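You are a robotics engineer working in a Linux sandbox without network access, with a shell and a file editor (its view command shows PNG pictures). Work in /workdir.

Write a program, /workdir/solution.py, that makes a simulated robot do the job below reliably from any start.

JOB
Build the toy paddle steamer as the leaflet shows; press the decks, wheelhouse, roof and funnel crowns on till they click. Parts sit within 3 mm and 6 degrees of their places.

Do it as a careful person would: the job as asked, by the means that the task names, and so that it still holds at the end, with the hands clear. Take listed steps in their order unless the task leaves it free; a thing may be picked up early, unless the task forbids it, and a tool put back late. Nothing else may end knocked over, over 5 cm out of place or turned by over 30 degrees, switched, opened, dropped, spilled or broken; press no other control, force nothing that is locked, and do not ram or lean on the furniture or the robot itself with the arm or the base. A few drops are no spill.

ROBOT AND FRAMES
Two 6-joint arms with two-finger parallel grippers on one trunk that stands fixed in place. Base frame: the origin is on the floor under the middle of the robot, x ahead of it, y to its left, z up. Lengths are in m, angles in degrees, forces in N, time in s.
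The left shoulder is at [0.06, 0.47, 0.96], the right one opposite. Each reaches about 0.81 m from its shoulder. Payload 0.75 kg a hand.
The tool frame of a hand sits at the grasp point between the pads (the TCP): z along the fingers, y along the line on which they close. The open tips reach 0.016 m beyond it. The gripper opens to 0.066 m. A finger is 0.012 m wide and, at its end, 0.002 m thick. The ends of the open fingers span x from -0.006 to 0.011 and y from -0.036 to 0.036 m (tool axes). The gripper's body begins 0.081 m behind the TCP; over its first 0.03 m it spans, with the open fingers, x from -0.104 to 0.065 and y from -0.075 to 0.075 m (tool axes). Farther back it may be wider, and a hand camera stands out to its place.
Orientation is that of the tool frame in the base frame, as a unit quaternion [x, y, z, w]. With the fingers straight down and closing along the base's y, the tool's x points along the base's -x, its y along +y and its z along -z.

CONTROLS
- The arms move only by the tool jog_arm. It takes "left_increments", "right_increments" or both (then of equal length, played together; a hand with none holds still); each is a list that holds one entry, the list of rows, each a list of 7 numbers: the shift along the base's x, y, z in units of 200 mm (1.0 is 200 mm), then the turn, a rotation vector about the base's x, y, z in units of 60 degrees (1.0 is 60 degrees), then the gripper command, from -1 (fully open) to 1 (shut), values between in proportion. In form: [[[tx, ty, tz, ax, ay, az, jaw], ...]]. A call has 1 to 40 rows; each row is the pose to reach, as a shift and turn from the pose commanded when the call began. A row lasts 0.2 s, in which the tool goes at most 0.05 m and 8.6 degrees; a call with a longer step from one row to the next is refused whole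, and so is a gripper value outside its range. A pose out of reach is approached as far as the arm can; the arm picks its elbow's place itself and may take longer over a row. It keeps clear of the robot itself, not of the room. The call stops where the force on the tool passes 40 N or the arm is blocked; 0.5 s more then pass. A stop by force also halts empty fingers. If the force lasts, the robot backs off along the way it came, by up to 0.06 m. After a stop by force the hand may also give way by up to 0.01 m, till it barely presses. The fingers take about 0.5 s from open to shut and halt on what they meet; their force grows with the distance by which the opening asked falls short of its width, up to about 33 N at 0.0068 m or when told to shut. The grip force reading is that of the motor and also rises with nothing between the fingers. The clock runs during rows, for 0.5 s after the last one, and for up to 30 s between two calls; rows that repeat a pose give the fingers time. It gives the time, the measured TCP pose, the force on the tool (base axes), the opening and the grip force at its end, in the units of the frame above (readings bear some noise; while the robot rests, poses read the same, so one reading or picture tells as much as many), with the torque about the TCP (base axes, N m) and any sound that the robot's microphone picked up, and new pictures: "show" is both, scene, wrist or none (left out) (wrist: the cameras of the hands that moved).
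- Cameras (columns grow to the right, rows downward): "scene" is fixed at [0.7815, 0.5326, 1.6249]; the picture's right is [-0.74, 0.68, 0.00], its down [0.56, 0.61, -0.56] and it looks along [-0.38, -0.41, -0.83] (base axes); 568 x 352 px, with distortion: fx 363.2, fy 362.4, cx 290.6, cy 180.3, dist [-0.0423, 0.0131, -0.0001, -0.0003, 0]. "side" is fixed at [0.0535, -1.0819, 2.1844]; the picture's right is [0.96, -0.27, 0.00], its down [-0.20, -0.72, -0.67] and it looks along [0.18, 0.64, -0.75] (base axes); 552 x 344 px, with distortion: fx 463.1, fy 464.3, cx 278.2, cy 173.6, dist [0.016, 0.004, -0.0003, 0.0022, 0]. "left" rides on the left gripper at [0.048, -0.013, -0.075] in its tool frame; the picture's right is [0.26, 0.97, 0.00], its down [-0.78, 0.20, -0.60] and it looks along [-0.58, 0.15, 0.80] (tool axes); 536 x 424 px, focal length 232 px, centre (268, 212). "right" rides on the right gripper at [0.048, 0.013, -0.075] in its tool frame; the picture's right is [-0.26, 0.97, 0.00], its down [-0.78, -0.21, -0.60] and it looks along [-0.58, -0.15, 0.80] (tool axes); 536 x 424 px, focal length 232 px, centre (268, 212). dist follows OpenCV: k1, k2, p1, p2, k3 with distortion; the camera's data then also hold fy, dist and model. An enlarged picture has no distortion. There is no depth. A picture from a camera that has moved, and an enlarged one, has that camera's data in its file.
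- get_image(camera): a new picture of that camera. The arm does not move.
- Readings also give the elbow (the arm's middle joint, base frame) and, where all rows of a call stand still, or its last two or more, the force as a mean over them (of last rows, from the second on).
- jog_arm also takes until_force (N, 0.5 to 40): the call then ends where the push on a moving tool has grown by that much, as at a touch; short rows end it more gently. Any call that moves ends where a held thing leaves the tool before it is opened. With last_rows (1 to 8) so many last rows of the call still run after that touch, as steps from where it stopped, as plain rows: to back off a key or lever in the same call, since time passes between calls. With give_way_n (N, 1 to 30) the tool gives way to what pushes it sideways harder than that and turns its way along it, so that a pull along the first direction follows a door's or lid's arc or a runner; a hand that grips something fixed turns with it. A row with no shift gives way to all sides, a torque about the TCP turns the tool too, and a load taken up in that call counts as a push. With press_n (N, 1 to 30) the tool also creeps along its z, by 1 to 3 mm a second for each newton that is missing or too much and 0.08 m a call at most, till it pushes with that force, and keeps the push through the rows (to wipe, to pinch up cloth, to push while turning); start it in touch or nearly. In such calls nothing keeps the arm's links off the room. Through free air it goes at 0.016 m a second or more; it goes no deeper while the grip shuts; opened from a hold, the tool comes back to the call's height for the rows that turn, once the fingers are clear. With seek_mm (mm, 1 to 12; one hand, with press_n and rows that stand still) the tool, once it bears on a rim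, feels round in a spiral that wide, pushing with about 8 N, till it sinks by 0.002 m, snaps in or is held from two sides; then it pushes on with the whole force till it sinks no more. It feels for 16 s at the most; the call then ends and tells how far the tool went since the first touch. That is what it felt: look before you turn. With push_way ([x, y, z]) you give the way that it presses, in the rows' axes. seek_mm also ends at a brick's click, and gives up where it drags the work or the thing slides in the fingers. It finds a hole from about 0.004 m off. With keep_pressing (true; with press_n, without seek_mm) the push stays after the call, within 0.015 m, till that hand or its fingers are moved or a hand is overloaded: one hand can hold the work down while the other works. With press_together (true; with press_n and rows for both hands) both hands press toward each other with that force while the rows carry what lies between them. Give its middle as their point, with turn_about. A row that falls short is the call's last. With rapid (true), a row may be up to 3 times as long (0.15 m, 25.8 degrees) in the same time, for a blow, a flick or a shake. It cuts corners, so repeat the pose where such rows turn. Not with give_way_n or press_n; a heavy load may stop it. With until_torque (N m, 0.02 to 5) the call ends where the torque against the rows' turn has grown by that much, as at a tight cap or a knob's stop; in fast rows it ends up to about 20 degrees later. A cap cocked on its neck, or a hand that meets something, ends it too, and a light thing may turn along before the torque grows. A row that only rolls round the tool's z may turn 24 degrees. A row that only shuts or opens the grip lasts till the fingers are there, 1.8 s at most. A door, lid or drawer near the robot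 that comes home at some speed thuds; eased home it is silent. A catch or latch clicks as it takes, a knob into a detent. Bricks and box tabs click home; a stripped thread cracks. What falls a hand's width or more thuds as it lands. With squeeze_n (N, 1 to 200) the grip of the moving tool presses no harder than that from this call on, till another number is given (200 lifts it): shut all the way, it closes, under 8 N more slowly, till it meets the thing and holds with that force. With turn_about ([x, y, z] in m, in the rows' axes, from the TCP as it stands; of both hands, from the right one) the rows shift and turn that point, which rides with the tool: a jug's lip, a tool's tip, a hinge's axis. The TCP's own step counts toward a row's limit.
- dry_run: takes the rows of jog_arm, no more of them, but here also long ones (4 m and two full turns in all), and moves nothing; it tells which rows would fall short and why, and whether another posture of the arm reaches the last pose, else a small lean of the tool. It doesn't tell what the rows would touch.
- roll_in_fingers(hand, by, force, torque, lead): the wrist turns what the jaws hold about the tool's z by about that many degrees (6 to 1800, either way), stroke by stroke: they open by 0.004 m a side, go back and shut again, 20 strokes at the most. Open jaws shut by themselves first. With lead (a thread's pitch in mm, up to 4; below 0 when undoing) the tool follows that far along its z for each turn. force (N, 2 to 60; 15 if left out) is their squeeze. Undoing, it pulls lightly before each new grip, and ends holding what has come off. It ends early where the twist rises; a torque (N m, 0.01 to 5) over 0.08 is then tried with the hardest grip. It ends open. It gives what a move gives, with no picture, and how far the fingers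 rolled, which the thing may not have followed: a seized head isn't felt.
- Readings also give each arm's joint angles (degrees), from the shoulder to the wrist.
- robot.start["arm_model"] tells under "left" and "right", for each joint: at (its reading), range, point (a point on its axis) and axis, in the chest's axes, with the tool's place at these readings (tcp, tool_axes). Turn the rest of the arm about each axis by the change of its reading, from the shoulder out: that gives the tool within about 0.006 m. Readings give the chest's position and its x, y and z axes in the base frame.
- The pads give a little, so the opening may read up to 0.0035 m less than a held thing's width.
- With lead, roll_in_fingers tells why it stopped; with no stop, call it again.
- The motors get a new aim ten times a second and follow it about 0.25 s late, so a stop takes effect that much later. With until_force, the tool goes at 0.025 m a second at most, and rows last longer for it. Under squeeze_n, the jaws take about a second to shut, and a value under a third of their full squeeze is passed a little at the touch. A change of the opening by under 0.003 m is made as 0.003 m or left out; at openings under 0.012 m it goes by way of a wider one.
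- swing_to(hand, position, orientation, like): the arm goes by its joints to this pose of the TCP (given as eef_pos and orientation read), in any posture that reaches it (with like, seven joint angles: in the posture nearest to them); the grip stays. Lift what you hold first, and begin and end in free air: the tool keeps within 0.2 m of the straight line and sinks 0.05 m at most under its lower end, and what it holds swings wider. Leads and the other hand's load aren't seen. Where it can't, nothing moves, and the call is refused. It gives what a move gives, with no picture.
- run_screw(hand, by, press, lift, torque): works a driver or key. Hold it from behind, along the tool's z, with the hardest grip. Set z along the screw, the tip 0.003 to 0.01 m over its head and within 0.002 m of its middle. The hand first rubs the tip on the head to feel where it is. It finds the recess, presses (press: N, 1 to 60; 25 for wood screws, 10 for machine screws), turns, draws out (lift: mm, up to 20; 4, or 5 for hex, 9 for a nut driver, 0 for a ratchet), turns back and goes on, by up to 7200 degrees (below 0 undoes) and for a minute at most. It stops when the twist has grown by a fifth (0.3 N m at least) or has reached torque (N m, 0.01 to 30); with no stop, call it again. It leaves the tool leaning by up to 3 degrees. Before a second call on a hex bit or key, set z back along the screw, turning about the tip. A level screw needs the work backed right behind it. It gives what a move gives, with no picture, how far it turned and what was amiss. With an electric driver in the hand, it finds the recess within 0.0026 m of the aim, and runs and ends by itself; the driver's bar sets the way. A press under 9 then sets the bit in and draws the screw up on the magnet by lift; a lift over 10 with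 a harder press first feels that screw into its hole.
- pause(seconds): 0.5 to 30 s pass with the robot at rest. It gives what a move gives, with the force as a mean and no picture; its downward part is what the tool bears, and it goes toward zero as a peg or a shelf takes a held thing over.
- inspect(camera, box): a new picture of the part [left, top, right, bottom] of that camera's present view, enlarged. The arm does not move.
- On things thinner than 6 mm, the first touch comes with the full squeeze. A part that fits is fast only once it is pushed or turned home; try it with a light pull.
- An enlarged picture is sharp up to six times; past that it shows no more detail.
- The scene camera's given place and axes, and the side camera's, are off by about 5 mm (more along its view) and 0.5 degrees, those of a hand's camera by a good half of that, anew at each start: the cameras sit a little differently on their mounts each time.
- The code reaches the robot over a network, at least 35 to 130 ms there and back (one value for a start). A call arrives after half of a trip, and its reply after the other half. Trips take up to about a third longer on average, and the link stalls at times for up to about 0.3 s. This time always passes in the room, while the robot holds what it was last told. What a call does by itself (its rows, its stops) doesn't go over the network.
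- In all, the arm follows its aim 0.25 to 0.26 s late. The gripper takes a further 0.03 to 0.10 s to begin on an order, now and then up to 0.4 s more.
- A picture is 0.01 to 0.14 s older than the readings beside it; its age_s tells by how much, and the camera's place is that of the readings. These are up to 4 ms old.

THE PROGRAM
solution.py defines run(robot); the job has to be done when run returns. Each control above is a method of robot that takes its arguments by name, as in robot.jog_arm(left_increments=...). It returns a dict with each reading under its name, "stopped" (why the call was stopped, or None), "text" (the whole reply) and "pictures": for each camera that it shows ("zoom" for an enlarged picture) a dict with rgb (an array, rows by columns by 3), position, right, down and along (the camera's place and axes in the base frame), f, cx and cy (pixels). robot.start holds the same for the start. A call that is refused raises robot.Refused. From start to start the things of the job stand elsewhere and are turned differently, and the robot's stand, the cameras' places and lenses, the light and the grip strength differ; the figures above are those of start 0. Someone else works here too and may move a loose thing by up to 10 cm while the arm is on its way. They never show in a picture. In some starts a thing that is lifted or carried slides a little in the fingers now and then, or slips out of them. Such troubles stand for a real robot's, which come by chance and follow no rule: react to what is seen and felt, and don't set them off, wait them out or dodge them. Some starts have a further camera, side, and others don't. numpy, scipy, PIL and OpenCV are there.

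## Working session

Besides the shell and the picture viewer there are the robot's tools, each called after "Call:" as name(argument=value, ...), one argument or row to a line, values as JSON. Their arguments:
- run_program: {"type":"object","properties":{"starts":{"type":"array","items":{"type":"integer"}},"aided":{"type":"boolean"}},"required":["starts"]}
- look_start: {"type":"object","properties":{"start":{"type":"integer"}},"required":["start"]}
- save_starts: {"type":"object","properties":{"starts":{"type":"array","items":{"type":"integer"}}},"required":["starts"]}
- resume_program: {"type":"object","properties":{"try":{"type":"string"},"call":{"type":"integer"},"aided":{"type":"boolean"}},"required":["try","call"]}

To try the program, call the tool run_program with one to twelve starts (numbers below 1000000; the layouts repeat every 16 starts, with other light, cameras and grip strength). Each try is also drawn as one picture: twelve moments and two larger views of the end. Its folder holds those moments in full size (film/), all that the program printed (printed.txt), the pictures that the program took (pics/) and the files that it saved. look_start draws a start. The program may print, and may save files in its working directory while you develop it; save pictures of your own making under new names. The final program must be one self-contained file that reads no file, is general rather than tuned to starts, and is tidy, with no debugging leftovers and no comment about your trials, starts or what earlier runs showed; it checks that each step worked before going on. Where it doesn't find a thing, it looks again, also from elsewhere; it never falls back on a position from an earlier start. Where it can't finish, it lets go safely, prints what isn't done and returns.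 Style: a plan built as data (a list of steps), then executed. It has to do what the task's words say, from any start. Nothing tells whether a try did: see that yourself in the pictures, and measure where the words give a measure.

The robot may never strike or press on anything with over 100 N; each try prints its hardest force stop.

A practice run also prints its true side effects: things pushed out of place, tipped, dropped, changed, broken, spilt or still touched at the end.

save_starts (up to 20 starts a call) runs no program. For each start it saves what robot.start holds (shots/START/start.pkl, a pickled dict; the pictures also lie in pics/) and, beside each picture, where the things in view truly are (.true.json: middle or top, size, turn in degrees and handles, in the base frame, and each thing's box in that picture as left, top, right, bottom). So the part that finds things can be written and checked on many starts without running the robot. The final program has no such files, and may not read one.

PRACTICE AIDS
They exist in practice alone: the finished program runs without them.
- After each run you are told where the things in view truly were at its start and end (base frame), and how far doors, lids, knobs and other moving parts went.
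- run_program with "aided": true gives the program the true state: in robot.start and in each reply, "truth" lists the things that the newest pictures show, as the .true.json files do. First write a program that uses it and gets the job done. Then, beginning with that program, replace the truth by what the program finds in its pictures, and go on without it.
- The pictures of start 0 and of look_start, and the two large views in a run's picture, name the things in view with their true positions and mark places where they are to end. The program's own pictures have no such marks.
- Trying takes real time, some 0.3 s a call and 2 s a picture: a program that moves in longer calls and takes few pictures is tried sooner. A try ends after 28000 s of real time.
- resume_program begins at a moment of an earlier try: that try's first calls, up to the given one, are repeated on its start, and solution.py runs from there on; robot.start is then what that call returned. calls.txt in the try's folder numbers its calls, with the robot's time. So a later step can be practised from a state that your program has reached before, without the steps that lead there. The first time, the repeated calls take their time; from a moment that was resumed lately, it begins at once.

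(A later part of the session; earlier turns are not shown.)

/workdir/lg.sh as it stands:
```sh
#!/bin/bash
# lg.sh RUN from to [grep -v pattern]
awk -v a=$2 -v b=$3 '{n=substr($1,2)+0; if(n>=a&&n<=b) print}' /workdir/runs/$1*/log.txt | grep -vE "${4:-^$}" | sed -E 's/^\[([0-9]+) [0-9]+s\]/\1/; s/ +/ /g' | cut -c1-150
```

```bash
cd /workdir && ./lg.sh 031_start24 452 455; ./lg.sh 031_start24 648 716 approach | head -42;  ./lg.sh 031_start24 838 838; ./lg.sh 031_start24 1002 1008 approach; ./lg.sh 031_start24 1112 1128 approach
```

```text
454 look hull 0.32 d0.1/0.2
454 MISHAP the hull is not where it was
648 look crown 0.78 d0.3/0.0
652 look crown 0.79 d0.2/0.1
653 grip 25.0 26.0
655 look crown 0.73 d0.2/2.2
655 inhand [ 0.8 -0.7 0. 1.4 1.5 0. ]
657 JUMP hull 0.64>0.55
657 look hull 0.64 d4.3/0.8; crown 0.58 d0.4/0.7
659 JUMP hull 0.74>0.54
659 look hull 0.74 d8.0/0.8; crown 0.69 d0.3/0.3
661 look hull 0.47 d0.1/0.0; crown 0.67 d0.0/0.1
666 mouth [-0.5 0. 8.9 -0.1 0.2 -0. ]
667 down 4.2 [ 0.6 -0.4 6.9 -0.3 0.3 -0.1] F [-0.9, -0.9, 6.1] 
668 push 8 [ 0.6 -0.4 7. -0.3 0.3 -0.1] F [2.2, 2.5, 6.9] 
669 push 13 [ 0.6 -0.5 6.7 -0.4 0.3 -0.1] F [2.4, 2.5, 11.9] 
670 down 0.0 [ 0.5 -0.6 6.8 -0.3 0.3 -0.1] F [-3.5, -3.5, 8.5] 
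671 push 8 [ 0.4 -0.7 6.8 -0.3 0.3 -0.1] F [1.2, 1.2, 8.4] 
672 push 13 [ 0.7 -0.6 6.7 -0.3 0.2 -0.1] F [2.1, 0.4, 10.2] 
675 look hull 0.50 d0.1/0.0; crown 0.68 d0.1/0.1
680 look crown 0.69 d0.0/0.0
685 mouth [-0.1 0.2 9.1 0. -0.1 0.3]
686 down 4.2 [ 0.6 -1.5 6.9 -0.4 0.1 -0.3] F [1.7, 1.4, 6.9] 
687 push 8 [ 0.6 -1.5 6.9 -0.4 0.1 -0.3] F [1.3, 1.9, 7.8] 
688 push 13 [ 0.7 -1.2 6.8 -0.4 0. -0.3] F [0.9, 1.4, 9.2] 
691 look hull 0.44 d0.1/0.0; crown 0.69 d0.0/0.1
694 JUMP hull 0.53>0.23
694 look hull 0.53 d6.3/1.8; crown 0.71 d0.0/0.1
699 mouth [ 0.2 0.9 8.7 0.3 -0. -0.1]
700 down 4.2 [ 0.7 -0.8 6.9 -0.5 0.2 -0.1] F [-1.8, -1.8, 8.0] 
701 push 8 [ 0.7 -0.7 6.9 -0.5 0.2 -0.1] F [1.0, 1.5, 8.1] 
702 push 13 [ 0.7 -1.2 6.8 -0.9 0.1 -0.1] F [0.3, -0.9, 11.8] 
705 JUMP hull 0.71>0.50
705 look hull 0.71 d3.7/1.6; crown 0.71 d0.0/0.2
707 look crown 0.71 d0.0/0.0
712 mouth [ 0.2 0.3 8. 0.2 -0. 0.2]
713 down 4.2 [-0.1 -2. 7.2 -0.5 0.1 0.2] F [1.9, 3.1, 7.9] 
714 push 8 [-0.1 -1.9 7.2 -0.5 0.1 0.1] F [0.1, 1.8, 7.1] 
715 push 13 [ 0.4 -2.1 7. -0.5 -0.1 0.1] F [0.2, 0.3, 8.7] 
716 MISHAP the crown does not go in
838 look hull 0.17 d0.1/0.0
838 MISHAP the hull is not where it was
1003 look life ring 0.67 d0.4/0.1
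1004 grip 24.5 26.0
1006 look life ring 0.65 d1.6/1.1
1006 inhand [-0.1 0.4 0.3 0.9 -0.2 0.1]
1008 look hull 0.60 d0.4/0.1; life ring 0.45 d0.2/0.5
1008 MISHAP the life ring has shifted in the fingers
1112 look hull 0.63 d0.5/0.2; flag 0.71 d0.1/1.0
1114 look hull 0.67 d0.2/0.0; flag 0.74 d0.1/0.4
1116 mouth [-0.3 0.4 20.2 -0.1 -0. 0. ]
1117 down 15.6 [ 0.3 -0. 15. 0.3 0.1 -0.2] F [0.0, -0.8, 1.2] 
1118 down 11.7 [-0.8 -0.5 10.7 0.1 0.2 -0.1] F [-0.4, 0.8, -0.4] 
1119 down 7.8 [-0.5 -0.4 7.8 0.1 0.6 -0.1] F [0.8, 0.2, 0.5] 
1120 down 3.9 [-0.4 0.5 4.9 0.2 0.2 -0.1] F [-1.0, 2.1, 0.8] 
1121 down 0.0 [-0. -0.1 -0.4 0.2 0.3 0. ] F [-0.2, 0.6, 0.9] 
1122 push 8 [-0.7 -0.1 -0.5 0.1 0.5 0. ] F [0.9, -1.0, 9.1] 
1123 push 15 [-0.4 -0.4 -0.5 0.2 0.7 0. ] F [0.7, -1.0, 14.8] 
1124 push 3 [-0.7 -0.1 -0.5 0.3 0.8 0.1] F [1.3, -2.0, 5.5] 
1127 JUMP flag 0.82>0.64
1127 look hull 0.74 d1.3/0.5; flag 0.82 d0.7/11.3
1127 PLACED flag flag q 0.82 [ -0. 0.1 0.7 0.3 0.4 -11.3]
```

```bash
cd /workdir && ls && wc -l src/*.py
```

```text
__pycache__
ba.py
ba7.pkl
cal.py
cal0.pkl
cal1.pkl
cal2.pkl
cal3.pkl
col.py
det.py
dev.py
diag.py
diag2.py
dims.json
dry.py
ed.py
fixed.json
ims.py
lab.py
lay.py
layouts.pkl
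lg.sh
lst.py
m0.pkl
m1.pkl
mklay.py
mont.py
o0
o1
old
ortho.py
ov.py
parts7.pkl
pics
pl.py
plot.py
pshapes.py
rec.py
rp
runs
sfm.py
shots
show.py
sm.sh
sol.sh
solution.py
src
start0
stitch.py
sv.py
t1.py
t10.py
t2.py
t3.py
t4.py
t5.py
t6.py
t7.py
t8.py
t9.py
tp.py
txt.py
v
wm.py
x1.py
x2.py
    93 src/a_geom.py
   178 src/b_solids.py
   182 src/c_parts.py
   243 src/d_sight.py
   158 src/e_belief.py
   153 src/f_arm.py
   207 src/g2_search.py
   133 src/g_bench.py
   271 src/h_plan.py
   154 src/i_look.py
   285 src/j_work.py
  2057 total
```

```bash
cd /workdir && cat src/a_geom.py src/b_solids.py src/c_parts.py
```

```text
import contextlib
import functools
import itertools
import math
from dataclasses import dataclass, field, replace

import cv2
import numpy as np
from scipy import ndimage
from scipy.sparse import csgraph
from scipy.spatial import ConvexHull
from scipy.spatial.transform import Rotation

MM = 0.001
DEG = math.pi / 180
X, Y, Z = np.eye(3)


# ---------------------------------------------------------------- rigid motions

def turn(vector):
    """The rotation matrix of a rotation vector (radians)."""
    return cv2.Rodrigues(np.asarray(vector, float))[0]


def turn_vector(rotation):
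    return cv2.Rodrigues(np.ascontiguousarray(rotation))[0].ravel()


def frame(position=(0, 0, 0), rotation=np.eye(3)):
    """One pose or a stack of them."""
    pose = np.zeros(max(np.shape(position)[:-1], rotation.shape[:-2], key=len) + (4, 4))
    pose[..., :3, :3], pose[..., :3, 3], pose[..., 3, 3] = rotation, position, 1
    return pose


def at(x=0, y=0, z=0, yaw=0):
    """A level pose, given in millimetres and degrees."""
    return frame(np.array([x, y, z]) * MM, turn(Z * yaw * DEG))


def inverse(pose):
    return frame(-pose[:3, 3] @ pose[:3, :3], pose[:3, :3].T)


def carry(pose, points):
    return points @ pose[:3, :3].T + pose[:3, 3]


def carry_all(poses, points):
    return points @ poses[..., :3, :3].swapaxes(-1, -2) + poses[..., None, :3, 3]


def shifted(pose, shift):
    return frame(pose[..., :3, 3] + shift, pose[..., :3, :3])


def nudged(pose, twist):
    """The pose shifted by twist[:3] and turned about its own origin by twist[3:]."""
    return frame(pose[:3, 3] + twist[:3], turn(twist[3:]) @ pose[:3, :3])


def twist_between(start, end):
    return np.r_[end[:3, 3] - start[:3, 3], turn_vector(end[:3, :3] @ start[:3, :3].T)]


def lever(offset):
    """The matrix that restates a twist at a point lying `offset` away."""
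    matrix = np.eye(6)
    matrix[:3, 3:] = np.cross(offset, np.eye(3))
    return matrix


def in_axes(rotation):
    """The matrix that rotates both halves of a twist."""
    return np.kron(np.eye(2), rotation)


def spread(x, y, z, roll, pitch, yaw):
    """The covariance of a twist with these deviations (millimetres and degrees)."""
    return np.diag((np.array([x, y, z, roll, pitch, yaw]) * np.repeat([MM, DEG], 3)) ** 2)


def length(vectors):
    return np.sqrt(np.sum(np.square(vectors), axis=-1))


def unit(vectors):
    return vectors / np.maximum(length(vectors), 1e-12)[..., None]


def angle_between(a, b):
    return math.acos(np.clip(unit(a) @ unit(b), -1, 1))
from a_geom import *


# ---------------------------------------------------------------- solids

class Loft:
    """A convex body through a stack of outlines with equally many corners (mm)."""

    def __init__(self, outlines):
        self.outlines = np.array(outlines, float) * MM
        self.corners = self.outlines.reshape(-1, 3)
        planes = ConvexHull(self.corners).equations
        planes = planes[np.unique(planes.round(4), axis=0, return_index=True)[1]]
        self.normals, self.offsets = planes[:, :3], planes[:, 3]
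        self.middle = (self.corners.min(0) + self.corners.max(0)) / 2
        self.radius = length(self.corners - self.middle).max()

    def segments(self, eye):
        """The lines that can show as edges from `eye`, as pairs of end points."""
        rims = np.stack([self.outlines, np.roll(self.outlines, -1, 1)], 2)
        return np.concatenate([rims.reshape(-1, 2, 3), self.uprights(eye).reshape(-1, 2, 3)])

    def uprights(self, eye):
        return np.stack([self.outlines[:-1], self.outlines[1:]], 2)

    def encloses(self, points):
        return (points @ self.normals.T + self.offsets < 0).all(1)

    def cross(self, eye, rays):
        """Where the rays enter and leave the body, and through which faces."""
        slope = rays @ self.normals.T + 1e-12
        reach = -(self.normals @ eye + self.offsets) / slope
        entries = np.where(slope < 0, reach, -np.inf)
        exits = np.where(slope > 0, reach, np.inf)
        face_in, face_out, rows = entries.argmax(1), exits.argmin(1), np.arange(len(rays))
        return entries[rows, face_in], exits[rows, face_out], face_in, face_out


class Lathe(Loft):
    """A convex body turned about an upright axis, from a profile of (radius, height)."""

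    def __init__(self, profile, x=0, y=0):
        angles = np.arange(24) * math.tau / 24
        circle = np.stack([np.cos(angles), np.sin(angles), 0 * angles], 1) * 1.007
        super().__init__([circle * r + (x, y, z) for r, z in profile])
        self.profile = np.array(profile, float) * MM
        self.axis = np.array([x, y]) * MM

    def uprights(self, eye):
        pairs = np.stack([self.profile[:-1], self.profile[1:]], 1)
        r, z = pairs[..., 0], pairs[..., 1]
        away = eye[:2] - self.axis
        at_eye = r[:, 0] + (r[:, 1] - r[:, 0]) * (eye[2] - z[:, 0]) / (z[:, 1] - z[:, 0])
        half = np.arccos(np.clip(at_eye / (length(away) + 1e-9), -1, 1))
        angle = (math.atan2(away[1], away[0]) + np.stack([half, -half]))[..., None]
        return np.stack([self.axis[0] + r * np.cos(angle), self.axis[1] + r * np.sin(angle),
                         z + 0 * angle], -1)


def prism(polygon, bottom, top):
    return Loft([[(x, y, z) for x, y in polygon] for z in (bottom, top)])


def block(size_x, size_y, bottom, top, x=0, y=0, bevel=0):
    """A box about (x, y) whose top edges may be bevelled."""
    levels = [(0, bottom), (0, top - bevel), (bevel, top)] if bevel else [(0, bottom), (0, top)]
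    return Loft([[(x + i * (size_x / 2 - cut), y + j * (size_y / 2 - cut), z)
                  for i, j in ((1, 1), (-1, 1), (-1, -1), (1, -1))] for cut, z in levels])


def peg(radius, bottom, top, x=0, y=0, bevel=0):
    """A cylinder about (x, y) whose top edge may be bevelled."""
    tip = [(radius, top - bevel), (radius - bevel, top)] if bevel else [(radius, top)]
    return Lathe([(radius, bottom)] + tip, x, y)


def bore(radius, bottom, top, x=0, y=0, sink=1):
    """The two bodies that make up a hole with a countersunk mouth."""
    return [peg(radius, bottom - 0.01, top - sink + 0.01, x, y),
            Lathe([(radius, top - sink), (radius + sink, top + 0.01)], x, y)]


def plate(polygon, near, far):
    """A polygon in (x, z), drawn out along y."""
    return Loft([[(x, y, z) for x, z in polygon] for y in (near, far)])


def mirrored(half):
    """The polygon that has this half and its mirror image about the x axis."""
    return list(half) + [(x, -y) for x, y in reversed(half)]


@dataclass
class Solid:
    colour: str
    body: Loft
    holes: list = field(default_factory=list)
    exact: bool = True      # whether its edges are known well enough to measure by

    def moved(self, pose):
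        body, *holes = (Loft(carry(pose, loft.outlines) / MM) for loft in [self.body] + self.holes)
        return Solid(self.colour, body, holes, self.exact)

    def hit(self, eye, rays):
        """How far along each ray the solid is met (inf if not), and its normal there."""
        depth, end, face, _ = self.body.cross(eye, rays)
        normal = self.body.normals[face]
        voids = []
        for hole in self.holes:
            near = np.flatnonzero(passing(eye, rays, hole.middle, hole.radius) & (depth < end))
            if len(near):
                voids.append((hole, near, *hole.cross(eye, rays[near])))
        for hole, near, start, stop, _, face in voids + voids[-2::-1]:
            inside = (start <= depth[near]) & (depth[near] < stop)
            depth[near[inside]] = stop[inside]
            normal[near[inside]] = -hole.normals[face[inside]]
        return np.where((depth < end) & (depth > 0), depth, np.inf), normal


def passing(eye, rays, middle, radius):
    """Which unit rays from `eye` pass through a ball."""
    offset = middle - eye
    return offset @ offset - np.maximum(rays @ offset, 0) ** 2 < radius ** 2


def dotted(segments, spacing):
    """Points spread along segments: the segment of each, and how far along it lies."""
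    counts = np.ceil(length(segments[:, 1] - segments[:, 0]) / spacing - 0.05).astype(int)
    which = np.repeat(np.arange(len(segments)), counts)
    return which, (np.arange(len(which)) - (np.cumsum(counts) - counts)[which] + 0.5) / counts[which]


class Shape:
    """A rigid thing made of solids."""

    def __init__(self, *solids):
        self.solids = solids
        corners = np.concatenate([solid.body.corners for solid in solids])
        self.corners = corners[ConvexHull(corners).vertices]
        self.middle = (corners.min(0) + corners.max(0)) / 2
        self.radius = length(corners - self.middle).max()
        self.girth = np.median(np.ptp(corners, axis=0))

    def segments(self, eye):
        return np.concatenate([loft.segments(eye) for solid in self.solids if solid.exact
                               for loft in [solid.body] + solid.holes])

    def contains(self, points):
        """Whether any of the points lies within the shape."""
        for solid in self.solids:
            inside = points[length(points - solid.body.middle) < solid.body.radius]
            inside = inside[solid.body.encloses(inside)]
            for hole in solid.holes if len(inside) else ():
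                inside = inside[~hole.encloses(inside)]
            if len(inside):
                return True
        return False


def cast(placed, rays):
    """Trace unit rays from the origin to (shape, pose) pairs.

    Gives each ray's depth, the index of the pair met (or -1), its colour and its normal.
    """
    depth, owner = np.full(len(rays), np.inf), np.full(len(rays), -1)
    colour, normal = np.full(len(rays), 'table', 'U8'), np.zeros_like(rays)
    for index, (shape, pose) in enumerate(placed):
        near = np.flatnonzero(passing(np.zeros(3), rays, carry(pose, shape.middle), shape.radius))
        eye, local = -pose[:3, 3] @ pose[:3, :3], rays[near] @ pose[:3, :3]
        for solid in shape.solids if len(near) else ():
            some = np.flatnonzero(passing(eye, local, solid.body.middle, solid.body.radius))
            if len(some):
                reach, facing = solid.hit(eye, local[some])
                first = reach < depth[near[some]]
                rows = near[some[first]]
                depth[rows], owner[rows], colour[rows] = reach[first], index, solid.colour
                normal[rows] = facing[first] @ pose[:3, :3].T
    return depth, owner, colour, normal
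from b_solids import *


# ---------------------------------------------------------------- the kit (millimetres)

def pocket(size_x, size_y, x):
    mouth = Loft([[(x + i * (size_x / 2 + cut), j * (size_y / 2 + cut), z)
                   for i, j in ((1, 1), (-1, 1), (-1, -1), (1, -1))] for cut, z in ((0, 10.5), (1.5, 12.01))])
    return Solid('red', block(size_x + 6, size_y + 6, 4, 12, x), [block(size_x, size_y, 4, 10.51, x), mouth])


def outrigger(near, far):
    cuts = ([(-127.5, 33), (-120.5, 33), (-117.5, 36.01), (-130.5, 36.01)],
            [(-127.5, 24.5), (-120.5, 24.5), (-120.5, 33.01), (-127.5, 33.01)])
    return Solid('red', block(46, far - near, 16, 36, -117, (near + far) / 2),
                 [plate(cut, near - 0.01, far + 0.01) for cut in cuts])


def hull_shape():
    rim = np.array(mirrored([(-94, 34.6), (-92.8, 35.8), (70, 35.9), (78, 35.1), (88, 32.5), (98, 29.7),
                             (108, 26), (116, 21.3), (124, 15), (135, 5.4), (137, 1.6)]))
    inward = unit(np.roll(rim, -1, 0) - rim)[:, ::-1] * (1, -1)
    before = np.roll(inward, 1, 0)
    inward = (inward + before) / (1 + np.sum(inward * before, 1))[:, None]
    body = Loft([[(x, y, z) for x, y in rim + cut * inward] for cut, z in ((1, 0), (0, 1), (0, 35.15), (0.85, 36))])
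    recess = prism(mirrored([(-89.1, 29.4), (68.3, 29.4), (80.7, 17.2)]), 28, 36.01)
    return Shape(Solid('red', body, [recess, block(154.8, 52, 4, 28.01, -8.3), peg(4.6, 22, 36.01, 94)]),
                 Solid('red', peg(4.5, 36, 48, 120, bevel=1)), pocket(44.8, 22.8, -56), pocket(56.8, 18.8, 32),
                 outrigger(26.6, 34.6), outrigger(-34.6, -26.6))


def pillar_holes(x, top):
    return [body for i in (-59, 59) for y in (-19, 19) for body in
            bore(3.7, 1, top, x + i, y, 1.2) + [Lathe([(4.9, -0.01), (3.7, 1)], x + i, y)]]


def ring_shape():
    around = np.radians([-90, -50, -15, 15, 50, 90])
    return Shape(Solid('striped', Lathe(list(zip(9.3 + 3.8 * np.cos(around), 4 + 4 * np.sin(around)))),
                       [Lathe([(9.3, -0.01), (6.3, 1.3)]), peg(5.5, 1.29, 6.71), Lathe([(6.3, 6.7), (9.3, 8.01)])]))


def wheel_shape():
    blade = np.array(mirrored([(25, 1.3), (-25, 1.3)]))
    return Shape(Solid('steel', peg(2.9, -35, 35)),
                 Solid('orange', peg(18.7, -24.7, -21.6)), Solid('orange', peg(18.7, 21.6, 24.7)),
                 *[Solid('orange', prism(blade @ turn(Z * k * 45 * DEG)[:2, :2], -24, 24)) for k in range(4)])


def rack_shape():
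    holes = [peg(4.4, 10, 18.01, 45 * k, -44.2) for k in range(4)] + [peg(4.7, 4, 18.01)]
    return Shape(Solid('beech', block(184, 84, 0, 18, 68, -22), holes),
                 Solid('beech', peg(2.5, 18, 31.6, 75)), Solid('beech', peg(3, 18, 29.6, 130)))


SHAPES = dict(
    hull=hull_shape(), rack=rack_shape(), ring=ring_shape(), wheel=wheel_shape(),
    motor=Shape(Solid('grey', block(44, 22, 19.9, 20)), Solid('dusk', block(44, 22, 0, 19.9)),
                *[Solid('cream', peg(r, 20, 20.5, x), exact=False) for x, r in ((0, 9), (12.7, 4), (-12.7, 4))]),
    ballast=Shape(Solid('steel', block(56, 18, 13.9, 14)), Solid('dusk', block(56, 18, 0, 13.9))),
    main=Shape(Solid('cream', prism(mirrored([(-84, 29), (72, 29), (84, 17)]), 0, 8), pillar_holes(-5, 8)),
               Solid('white', block(69.4, 33.4, 8, 17.4, -5, bevel=1.5))),
    saloon=Shape(Solid('blue', block(76, 40, 0, 26), [block(70, 34, -0.01, 26.01)])),
    pillar=Shape(Solid('pale', peg(6.1, 7.3, 32.7)), Solid('pale', peg(3.5, 32.7, 40, bevel=1.1)),
                 Solid('pale', Lathe([(2.4, 0), (3.5, 1.1), (3.5, 7.3)]))),
    upper=Shape(Solid('white', block(138, 56, 0, 7, bevel=0.7), pillar_holes(0, 7)),
                Solid('white', block(21.4, 31.4, 7, 13, 35, bevel=1.5)),
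                Solid('white', peg(5, 7, 20, -37, bevel=1)), Solid('white', peg(5, 7, 20, -3, bevel=1))),
    funnel=Shape(Solid('yellow', peg(9.45, 0, 26.5), [peg(5.15, -0.01, 26.51)]),
                 Solid('red', peg(9.65, 26.5, 32), [peg(9.45, 26.49, 32.01)]),
                 Solid('yellow', peg(9.45, 26.5, 44), bore(5.15, 26.5, 44, sink=0.9))),
    house=Shape(Solid('teal', block(28, 38, 0, 24), [block(22, 32, -0.01, 24.01)])),
    crown=Shape(Solid('black', peg(13, 0, 12.7), bore(5.4, 7, 12.7, sink=2.4) + [peg(9.8, -0.01, 7)])),
    roof=Shape(Solid('red', block(34, 44, 6.1, 9.7, bevel=0.5)), Solid('red', block(21.4, 31.4, 0, 6.1)),
               Solid('yellow', peg(6.1, 9.7, 20, bevel=2))),
    mast=Shape(Solid('brown', peg(5.8, 14, 76)), Solid('brown', peg(2.95, 76, 94, bevel=0.9)),
               Solid('brown', peg(4.2, 0, 14))),
    flag=Shape(Solid('green', peg(6.4, 0, 18), bore(3.2, 0, 18)),
               Solid('green', plate([(-5.9, 1.3), (-31.8, 9), (-5.9, 16.7)], -1.2, 1.2))),
)


def pinches(width, heading, heights, places=((0, 0, 0),), cost=0):
    """Ways to pinch a part at these heights, the best first, and at these (x, y, cost).

    The heading is that of the closing line: None for any, 'up' for along the part's upright.
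    """
    return [((x, y, z), heading, width, cost + extra + 0.6 * rank)
            for rank, z in enumerate(heights) for x, y, extra in places]


class Kind:
    """A sort of part.

    `symmetry` turns about its upright look alike, and so does a `reversible` one upside down.
    It rests with its direction `up` upward, at first `lifts` above the table.
    """

    def __init__(self, name, shape, colour, pinches=(), symmetry=1, reversible=False, up=(0, 0, 1), lifts=(0,)):
        self.name, self.shape, self.colour = name, SHAPES.get(shape, shape), colour
        self.pinches, self.symmetry, self.up, self.lifts = pinches, symmetry, up, lifts
        self.palette = list(dict.fromkeys(['table', colour] + [solid.colour for solid in self.shape.solids]))
        overs = [at(), frame(2 * Z * self.shape.middle[2], turn(X * math.pi))][:1 + reversible]
        self.turns = np.array([over @ at(yaw=360 * k / symmetry) for over in overs for k in range(symmetry)])

    def rests(self):
        """Every direction of the part that can point up while it lies on the table."""
        planes, ups = ConvexHull(self.shape.corners - self.shape.corners.mean(0)).equations, [self.up]
        for plane in planes[np.argsort(-planes[:, 3])]:
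            balanced = (planes[:, :3] @ (-plane[3] * plane[:3]) + planes[:, 3]).max() < 1e-6
            if balanced and (self.turns[:, :3, :3] @ -plane[:3] @ np.transpose(ups)).max() < 0.75:
                ups.append(tuple(-plane[:3]))
        return tuple(ups)


ROUND = 24
HULL = Kind('hull', 'hull', 'red',
            pinches(10, 90, [19], [(x, y, abs(x - 10) / 40) for x in (-25, 10, 45) for y in (31, -31)]))
RACK = Kind('rack', 'rack', 'beech')
MOTOR = Kind('motor', 'motor', 'grey', pinches(22, 90, [10, 12.5, 15]) + pinches(44, 0, [10], cost=3), 2)
BALLAST = Kind('ballast', 'ballast', 'steel', pinches(18, 90, [7, 9, 11]) + pinches(56, 0, [7], cost=4), 2, True)
MAIN_DECK = Kind('main deck', 'main', 'cream',
                 pinches(33.4, 90, [11, 12.3, 13.6], [(-3, 0, 0), (-27, 0, 1), (17, 0, 1)]))
WHEEL = Kind('paddle wheel', 'wheel', 'orange', pinches(49.4, 'up', [0], [(9.2, 3.8, 0), (12, 5, 0.7)]), 8, True,
             up=(0.924, 0.383, 0))
SALOON = Kind('saloon', 'saloon', 'blue', pinches(40, 90, [13, 17], [(0, 0, 0), (20, 0, 1), (-20, 0, 1)])
              + pinches(3, 0, [17], [(36.5, 0, 5), (-36.5, 0, 5)]), 2, True)
PILLAR = Kind('pillar', 'pillar', 'pale', pinches(12.2, 90, [23, 27, 19]), ROUND, True)
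UPPER_DECK = Kind('upper deck', 'upper', 'white',
                  pinches(10, None, [11, 13], [(-3, 0, 0), (-37, 0, 3)]) + pinches(31.4, 90, [10.5], [(35, 0, 3)]))
FUNNEL = Kind('funnel', 'funnel', 'yellow', pinches(19, 90, [30, 22, 36]), ROUND)
WHEELHOUSE = Kind('wheelhouse', 'house', 'teal', pinches(38, 90, [12, 17]) + pinches(28, 0, [12, 17]), 2, True)
CROWN = Kind('crown', 'crown', 'black', pinches(26, 90, [5.5, 7.5]), ROUND)
ROOF = Kind('roof', 'roof', 'red', pinches(12.2, None, [13, 15]) + pinches(44, 90, [6.5], cost=1), 2)
MAST = Kind('mast', 'mast', 'brown', pinches(11.6, 90, [58, 45]), ROUND, lifts=(4,))
RING = Kind('life ring', 'ring', 'striped', pinches(26, 90, [2.5, 4, 5]), ROUND, True, lifts=(25,))
FLAG = Kind('flag', 'flag', 'green', pinches(12.8, None, [8, 11]), 1, True, lifts=(0, 8, 17.5))

# What lies on the table, in the order in which it is easiest to find.
KIT = [HULL, MAIN_DECK, WHEEL, UPPER_DECK, ROOF, FUNNEL, FUNNEL, MAST, RING, RACK, SALOON, WHEELHOUSE,
       BALLAST, MOTOR, PILLAR, PILLAR, PILLAR, PILLAR, CROWN, CROWN, FLAG]


# ---------------------------------------------------------------- the leaflet

@dataclass(eq=False)
class Step:
    """Fit a part of some kind to an earlier one."""
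    name: str
    kind: Kind
    onto: str
    seat: np.ndarray        # the part's pose on that one
    depth: float            # how far it goes in (mm)
    click: bool = False     # whether it has to be pressed home
    drop: float = 0         # how far above its seat it is let go (mm)


PLAN = [
    Step('motor', MOTOR, 'hull', at(-56, 0, 4), 8),
    Step('ballast', BALLAST, 'hull', at(32, 0, 4), 8, drop=3),
    Step('main deck', MAIN_DECK, 'hull', at(-4.2, 0, 28), 8, click=True),
    Step('paddle wheel', WHEEL, 'hull', at(-124, 0, 27.5) @ frame(rotation=turn(X * 90 * DEG)) @ at(yaw=67.5), 11, drop=3),
    Step('saloon', SALOON, 'main deck', at(-5, 0, 8), 9.4),
    Step('aft port pillar', PILLAR, 'main deck', at(-64, 19, 0.7), 7.3),
    Step('aft starboard pillar', PILLAR, 'main deck', at(-64, -19, 0.7), 7.3),
    Step('forward port pillar', PILLAR, 'main deck', at(54, 19, 0.7), 7.3),
    Step('forward starboard pillar', PILLAR, 'main deck', at(54, -19, 0.7), 7.3),
    Step('upper deck', UPPER_DECK, 'main deck', at(-5, 0, 34), 6.7, click=True),
    Step('aft funnel', FUNNEL, 'upper deck', at(-37, 0, 7), 13),
    Step('forward funnel', FUNNEL, 'upper deck', at(-3, 0, 7), 13),
    Step('wheelhouse', WHEELHOUSE, 'upper deck', at(35, 0, 7), 6, click=True),
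    Step('aft crown', CROWN, 'aft funnel', at(0, 0, 37), 7, click=True),
    Step('forward crown', CROWN, 'forward funnel', at(0, 0, 37), 7, click=True),
    Step('roof', ROOF, 'wheelhouse', at(0, 0, 18), 6, click=True),
    Step('mast', MAST, 'hull', at(94, 0, 22), 14),
    Step('life ring', RING, 'hull', at(120, 0, 36), 12, drop=2),
    Step('flag', FLAG, 'mast', at(0, 0, 76), 18),
]

# Where each part belongs in the hull's frame.
BERTHS = functools.reduce(lambda berths, step: berths | {step.name: berths[step.onto] @ step.seat}, PLAN, {'hull': at()})
```

```bash
cd /workdir && cat src/j_work.py
```

```text
from i_look import *


# ---------------------------------------------------------------- picking and placing

SHOVE = spread(5, 5, 0, 0, 0, 4)                    # how a thing may have been pushed on the table
SEATED = spread(0.2, 0.2, 0.2, 0.2, 0.2, 0.3)       # how a fitted part may sit in its seat
RACK_SEATS = [Step('rack', MAST, 'rack', at(z=4), 14)] + [Step('rack', PILLAR, 'rack', at(45 * k, -44.2, 10.7), 7.3) for k in range(4)]


def slip(thing, arm, along, pitch):
    """The covariance of a held part's sliding down (mm) and turning (degrees) between the pads."""
    down = np.r_[arm.tool.pose[2, :3] * along * MM, 0, 0, 0]
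    about = lever(thing.local[:3, 3] - PINCH)
    return about @ (spread(along / 3, along / 8, along / 3, pitch / 3, pitch, pitch / 3) + np.outer(down, down)) @ about.T


class Handler(Lookout):
    """A bench whose arms take parts and set them down."""

    def look(self, arm, thing, carrier=None, points=None):
        """Measure a part and what bears it or is to bear it; tells how well the part fits."""
        view, base = self.photograph(arm, points), carrier or thing.parent
        if isinstance(base, Thing):
            base = base if base.parent is self.table else self.fitted['hull']
            quality = self.measure(view, base, SHOVE)
            if points is None and quality is not None and quality < GOOD_FIT:
                self.looked(view)  # DEV
                raise Mishap(f'the {base.kind.name} is not where it was', base)
            if carrier in base.riders:
                self.measure(view, carrier)
        slack = slip(thing, arm, 4, 8) if thing is arm.load else SHOVE if base is self.table else spread(4, 4, 4, 8, 8, 8)
        quality = self.measure(view, thing, slack)
        self.looked(view)  # DEV
        return quality or 0

    def approach(self, arm, aim, height, tolerance):
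        """Lower the tool to `aim(height)`, correcting its sideways miss on the last bit of the way (mm)."""
        for extra in (2, 0.7, 0, 0, 0):
            arm.slide(aim(height + extra))
            miss = (carry(arm.tool.pose, PINCH) - carry(aim(height), PINCH)) / MM
            self.note('  approach', round(height), extra, miss.round(1))  # DEV
            if length(miss[:2]) < tolerance and abs(miss[2]) < 2 * tolerance:
                break

    def pick(self, leg):
        def aim(height):
            return at(z=height) @ thing.pose @ leg.reach

        arm, thing = leg.arm, leg.thing
        top = max(thing.corners[:, 2].max() - carry(aim(0), PINCH)[2], 0) / MM
        arm.gap = leg.gaps[0]
        self.travel(arm, aim(top + 30))
        for height in (top + 7, None):
            if self.look(arm, thing, points=thing.corners) < GOOD_FIT:
                raise Mishap(f'the {thing.kind.name} is not where it was', thing)
            if height:
                self.approach(arm, aim, height, 1.5)
        arm.slide(aim(top + 2))
        self.approach(arm, aim, 0, 0.7)
        self.look(arm, thing, points=thing.corners)
        arm.grip(0)
        self.note('grip', arm.opening / MM, leg.width / MM)  # DEV
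        if abs(arm.opening - leg.width + MM) > 2.8 * MM:
            arm.grip(leg.gaps[0])
            raise Mishap(f'the fingers did not close on the {thing.kind.name}', thing)
        thing.attach(arm.tool)
        squaring = twist_between(at(), frame(-PINCH) @ inverse(leg.grasp) @ inverse(thing.base) @ frame(PINCH))
        thing.base = nudged(frame(PINCH), squaring * (0, 1, 0, 1, 0, 1)) @ frame(-PINCH) @ thing.base
        thing.loosen(slip(thing, arm, 0.7, 2) + spread(0.6, 0.6, 0.3, 1, 0, 1))
        arm.load = thing
        arm.slide(at(z=25) @ arm.tool.pose, 0.06)
        self.check_load(arm)
        self.note('inhand', (twist_between(leg.grasp, inverse(thing.local)) / np.repeat([MM, DEG], 3)).round(1))  # DEV

    def check_load(self, arm, carrier=None, points=()):
        thing = arm.load
        thing.loosen(slip(thing, arm, 0.3, 0.5))
        if self.look(arm, thing, carrier, None if points is None else np.vstack([thing.corners, *points])) < GOOD_FIT:
            raise Mishap(f'the {thing.kind.name} has shifted in the fingers')

    def place(self, leg):
        def aim(height):
            return carrier.pose @ at(z=height) @ step.seat @ inverse(thing.local @ leg.twin)

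        def miss():
            return twist_between(step.seat, inverse(carrier.pose) @ thing.pose @ leg.twin) / np.repeat([MM, DEG], 3)

        arm, thing, step = leg.arm, leg.thing, leg.step
        carrier = self.fitted[step.onto]
        if step.depth and thing.kind in (MAIN_DECK, UPPER_DECK):
            abeam = carrier.pose[:3, 1] * np.sign(carrier.pose[:3, 1] @ (SHOULDERS[arm.side] - carrier.middle))
            self.travel(arm, shifted(aim(step.depth + 25), 45 * MM * abeam))
            self.check_load(arm, carrier, None)
        self.travel(arm, aim(step.depth + 25))
        if step.depth:
            self.check_load(arm, carrier, None)
        arm.clicked = False
        for attempt in range(4):
            for height, tolerance in ((11, 2), (5, 1.2)):
                self.approach(arm, aim, step.depth + height, tolerance)
                self.check_load(arm, carrier, carry(carrier.pose @ step.seat, thing.shape.corners))
            self.approach(arm, aim, step.depth + 1.5, 0.5 if step.depth else 2)
            self.note('mouth', miss().round(1))  # DEV
            if self.insert(arm, aim, miss, step):
                break
            arm.slide(at(z=step.depth + 16 - miss()[2]) @ arm.tool.pose, 0.06)
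        else:
            raise Mishap(f'the {thing.kind.name} does not go in')
        if step.depth:
            (carrier if carrier.parent is self.table else self.fitted['hull']).loosen(SHOVE / 9)
            self.belief.absorb(carrier, thing, step.seat @ inverse(leg.twin), np.diag([1, 1, 0, 0, 0, 0]) / (0.7 * MM) ** 2)
        thing.attach(carrier)
        arm.load = None
        arm.grip(leg.gaps[1])
        arm.slide(at(z=25) @ arm.tool.pose, 0.06)
        thing.put(carrier, step.seat, spread(0.7, 0.7, 1.5, 1.5, 1.5, 1.5) if step.depth else spread(2, 2, 0.1, 0.05, 0.05, 3))
        quality = self.look(arm, thing, points=thing.corners)
        off = twist_between(step.seat, thing.local) / np.repeat([MM, DEG], 3)
        self.note('PLACED', step.name, thing.kind.name, 'q %.2f' % quality, off.round(1))  # DEV
        if quality < GOOD_FIT:
            raise Mishap(f'the {thing.kind.name} is not where it was put', thing)
        if step.depth:
            if length(off[:3]) > 2.2:
                raise Mishap(f'the {thing.kind.name} is not in its seat')
            thing.put(carrier, step.seat, SEATED)

    def insert(self, arm, aim, miss, step):
        """Lower the held part into its seat; tells whether it got there."""
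        def press(force):
            arm.push(-force * Z, carry(arm.tool.pose, PINCH), 3)
            self.state(arm, 'push %d' % force, miss())  # DEV

        for height in np.linspace(step.depth + 1.5, step.drop, 2 + int((step.depth + 1.5 - step.drop) / 4.4))[1:]:
            arm.slide(aim(height), 0.03, free=False)
            self.state(arm, 'down %.1f' % height, miss())  # DEV
            for force in (8, 13) if step.depth else ():
                if miss()[2] > height + 2.5:
                    press(force)
            if step.depth and miss()[2] > max(height + 2.5, step.depth - 2.2):
                return False
        if step.drop or not step.depth:
            return True
        for force in (8, 15, 22, 29, 35, 40) if step.click else (8, 15, 22, 29):
            press(force)
            home = arm.clicked if step.click else force > 8 and miss()[2] < force / 12
            if home:
                break
        press(3)
        return home


# ---------------------------------------------------------------- building

class Defeat(Exception):
    """The job cannot be finished."""


class Builder(Handler):
    def __init__(self, robot):
        super().__init__(robot)
        self.site = None
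        self.way_back = None

    def layovers(self, thing, ups):
        """Where a part could be put for a while, and what each place costs."""
        others = [other for other in self.things if other is not thing]
        berth = carry(self.site, HULL.shape.corners * (1.15, 1.5, 1))
        choice = resting_places(self, thing, ups, [other.corners for other in others] + [berth] * (thing.kind is not HULL))
        for step in RACK_SEATS if 'rack' in self.fitted else ():
            place = (self.fitted['rack'].pose @ step.seat)[:2, 3]
            if step.kind is thing.kind and all(length(other.corners[:, :2] - place).min() > 15 * MM for other in self.loose):
                choice[step] = 2
        return choice

    def next_leg(self, thing, step):
        """The next pick and place on a part's way to its seat, or out of the way if there is no step."""
        def stops(choice, final):
            return [(step, self.fitted[step.onto].pose @ step.seat, cost, final) for step, cost in choice.items()]

        kind, relief, goal = thing.kind, self.relief(thing), stops({step: 0} if step else {}, True)
        leg = first_leg(self.arms, relief, thing, goal) if step else None
        for ups in ((kind.up,), kind.rests):
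            if not leg or leg.cost > 4 * HANDLING and len(ups) == 1:
                choice = self.layovers(thing, ups)
                if not step:
                    berth = (self.site @ BERTHS[next(later.name for later in PLAN if later.kind is kind)])[:3, 3]
                    for stop, pose, cost, _ in stops(choice, True):
                        choice[stop] += min(4 * HANDLING, *(stretch(arm, berth) + stretch(arm, pose[:3, 3]) for arm in self.arms))
                leg = first_leg(self.arms, relief, thing, goal + stops(choice, not step)) if choice else leg
        return leg

    def in_the_way(self, thing):
        """A loose part that lies on this one or where the boat is built."""
        for other in self.loose:
            covering = other.kind is FLAG and (self.ground.under([other.corners]) & self.ground.under([thing.corners])).any()
            if other is not thing and (covering or berth_gap(self.site, other) < (0 if thing.kind is HULL else -10 * MM)):
                yield other

    def reversal(self, leg):
        """The leg that puts a part back where it is now."""
        thing, rack = leg.thing, self.fitted.get('rack')
        racked = rack and thing.kind is not HULL and self.ground.under([rack.corners])[self.ground.cells(thing.middle)]
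        onto, depth = ('rack', 14) if racked else ('table', 0)
        step = Step(onto, thing.kind, onto, inverse(self.fitted[onto].pose) @ thing.pose, depth, drop=1)
        return replace(leg, step=step, twin=at(), gaps=leg.gaps[::-1])

    def advance(self, step):
        """Make one pick and place toward a step; tells whether that completed it."""
        parts = [thing for thing in self.of_kind(step.kind) if thing not in self.fitted.values()]
        if not parts:
            raise Mishap(f'no {step.kind.name} is to be seen')
        legs = [leg for other in self.in_the_way(parts[0]) if (leg := self.next_leg(other, None))]
        legs = legs or [leg for thing in parts if (leg := self.next_leg(thing, step))]
        if not legs:
            raise Defeat(f'the {step.kind.name} cannot be reached')
        leg = min(legs, key=lambda leg: leg.cost)
        self.noted_leg(leg)  # DEV
        self.way_back = self.reversal(leg)
        self.pick(leg)
        self.place(leg)
        if leg.step is step:
            self.fitted[step.name] = leg.thing
        return leg.step is step

    def perform(self, step):
        for _ in range(14):
            try:
                if self.advance(step):
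                    return
            except Mishap as mishap:
                self.note('MISHAP', mishap.args[0])  # DEV
                self.recover(*mishap.args[1:])
        raise Defeat(f'the {step.name} could not be fitted')

    def recover(self, lost=None):
        """After a mishap, put down what is held and find again what went astray."""
        astray = [lost] if lost else []
        for arm in self.arms:
            if arm.load and arm.opening > self.way_back.width / 2:
                with contextlib.suppress(Mishap):
                    self.place(self.way_back)
            if arm.load:
                astray.append(arm.load)
                self.let_go(arm)
        near = astray[0].middle if astray else self.site[:3, 3]
        self.things = [thing for thing in self.things if not any(thing in [other] + other.riders for other in astray)]
        with contextlib.suppress(Mishap):
            self.hunt(near)

    def let_go(self, arm):
        """Lower whatever is still in the fingers to where it came from, and open them."""
        leg = self.way_back
        with contextlib.suppress(Mishap):
            if arm.opening > MM:
                origin = at(z=3) @ self.fitted[leg.step.onto].pose @ leg.step.seat @ leg.reach
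                self.travel(arm, origin)
                arm.slide(origin, 0.03, free=False)
        arm.load.attach(self.table)
        arm.load = None
        arm.grip(leg.gaps[1])

    def site_hull(self):
        if HULL in self.missing:
            raise Defeat('no hull is to be seen')
        hull = self.of_kind(HULL)[0]
        self.site = building_site(self, hull)
        if np.allclose(self.site, hull.pose):
            self.fitted['hull'] = hull
        else:
            self.perform(Step('hull', HULL, 'table', inverse(self.table.pose) @ self.site, 0))


def run(robot, Builder=Builder):
    builder = Builder(robot)
    try:
        builder.take_stock()
        builder.site_hull()
        for step in PLAN:
            if step.name in builder.fitted: continue  # DEV
            builder.perform(step)
    except (Defeat, Mishap) as reason:
        print(f'Stopped: {reason.args[0]}. Not done:', ', '.join(step.name for step in PLAN if step.name not in builder.fitted))
    for arm in builder.arms:
        builder.park(arm)
```

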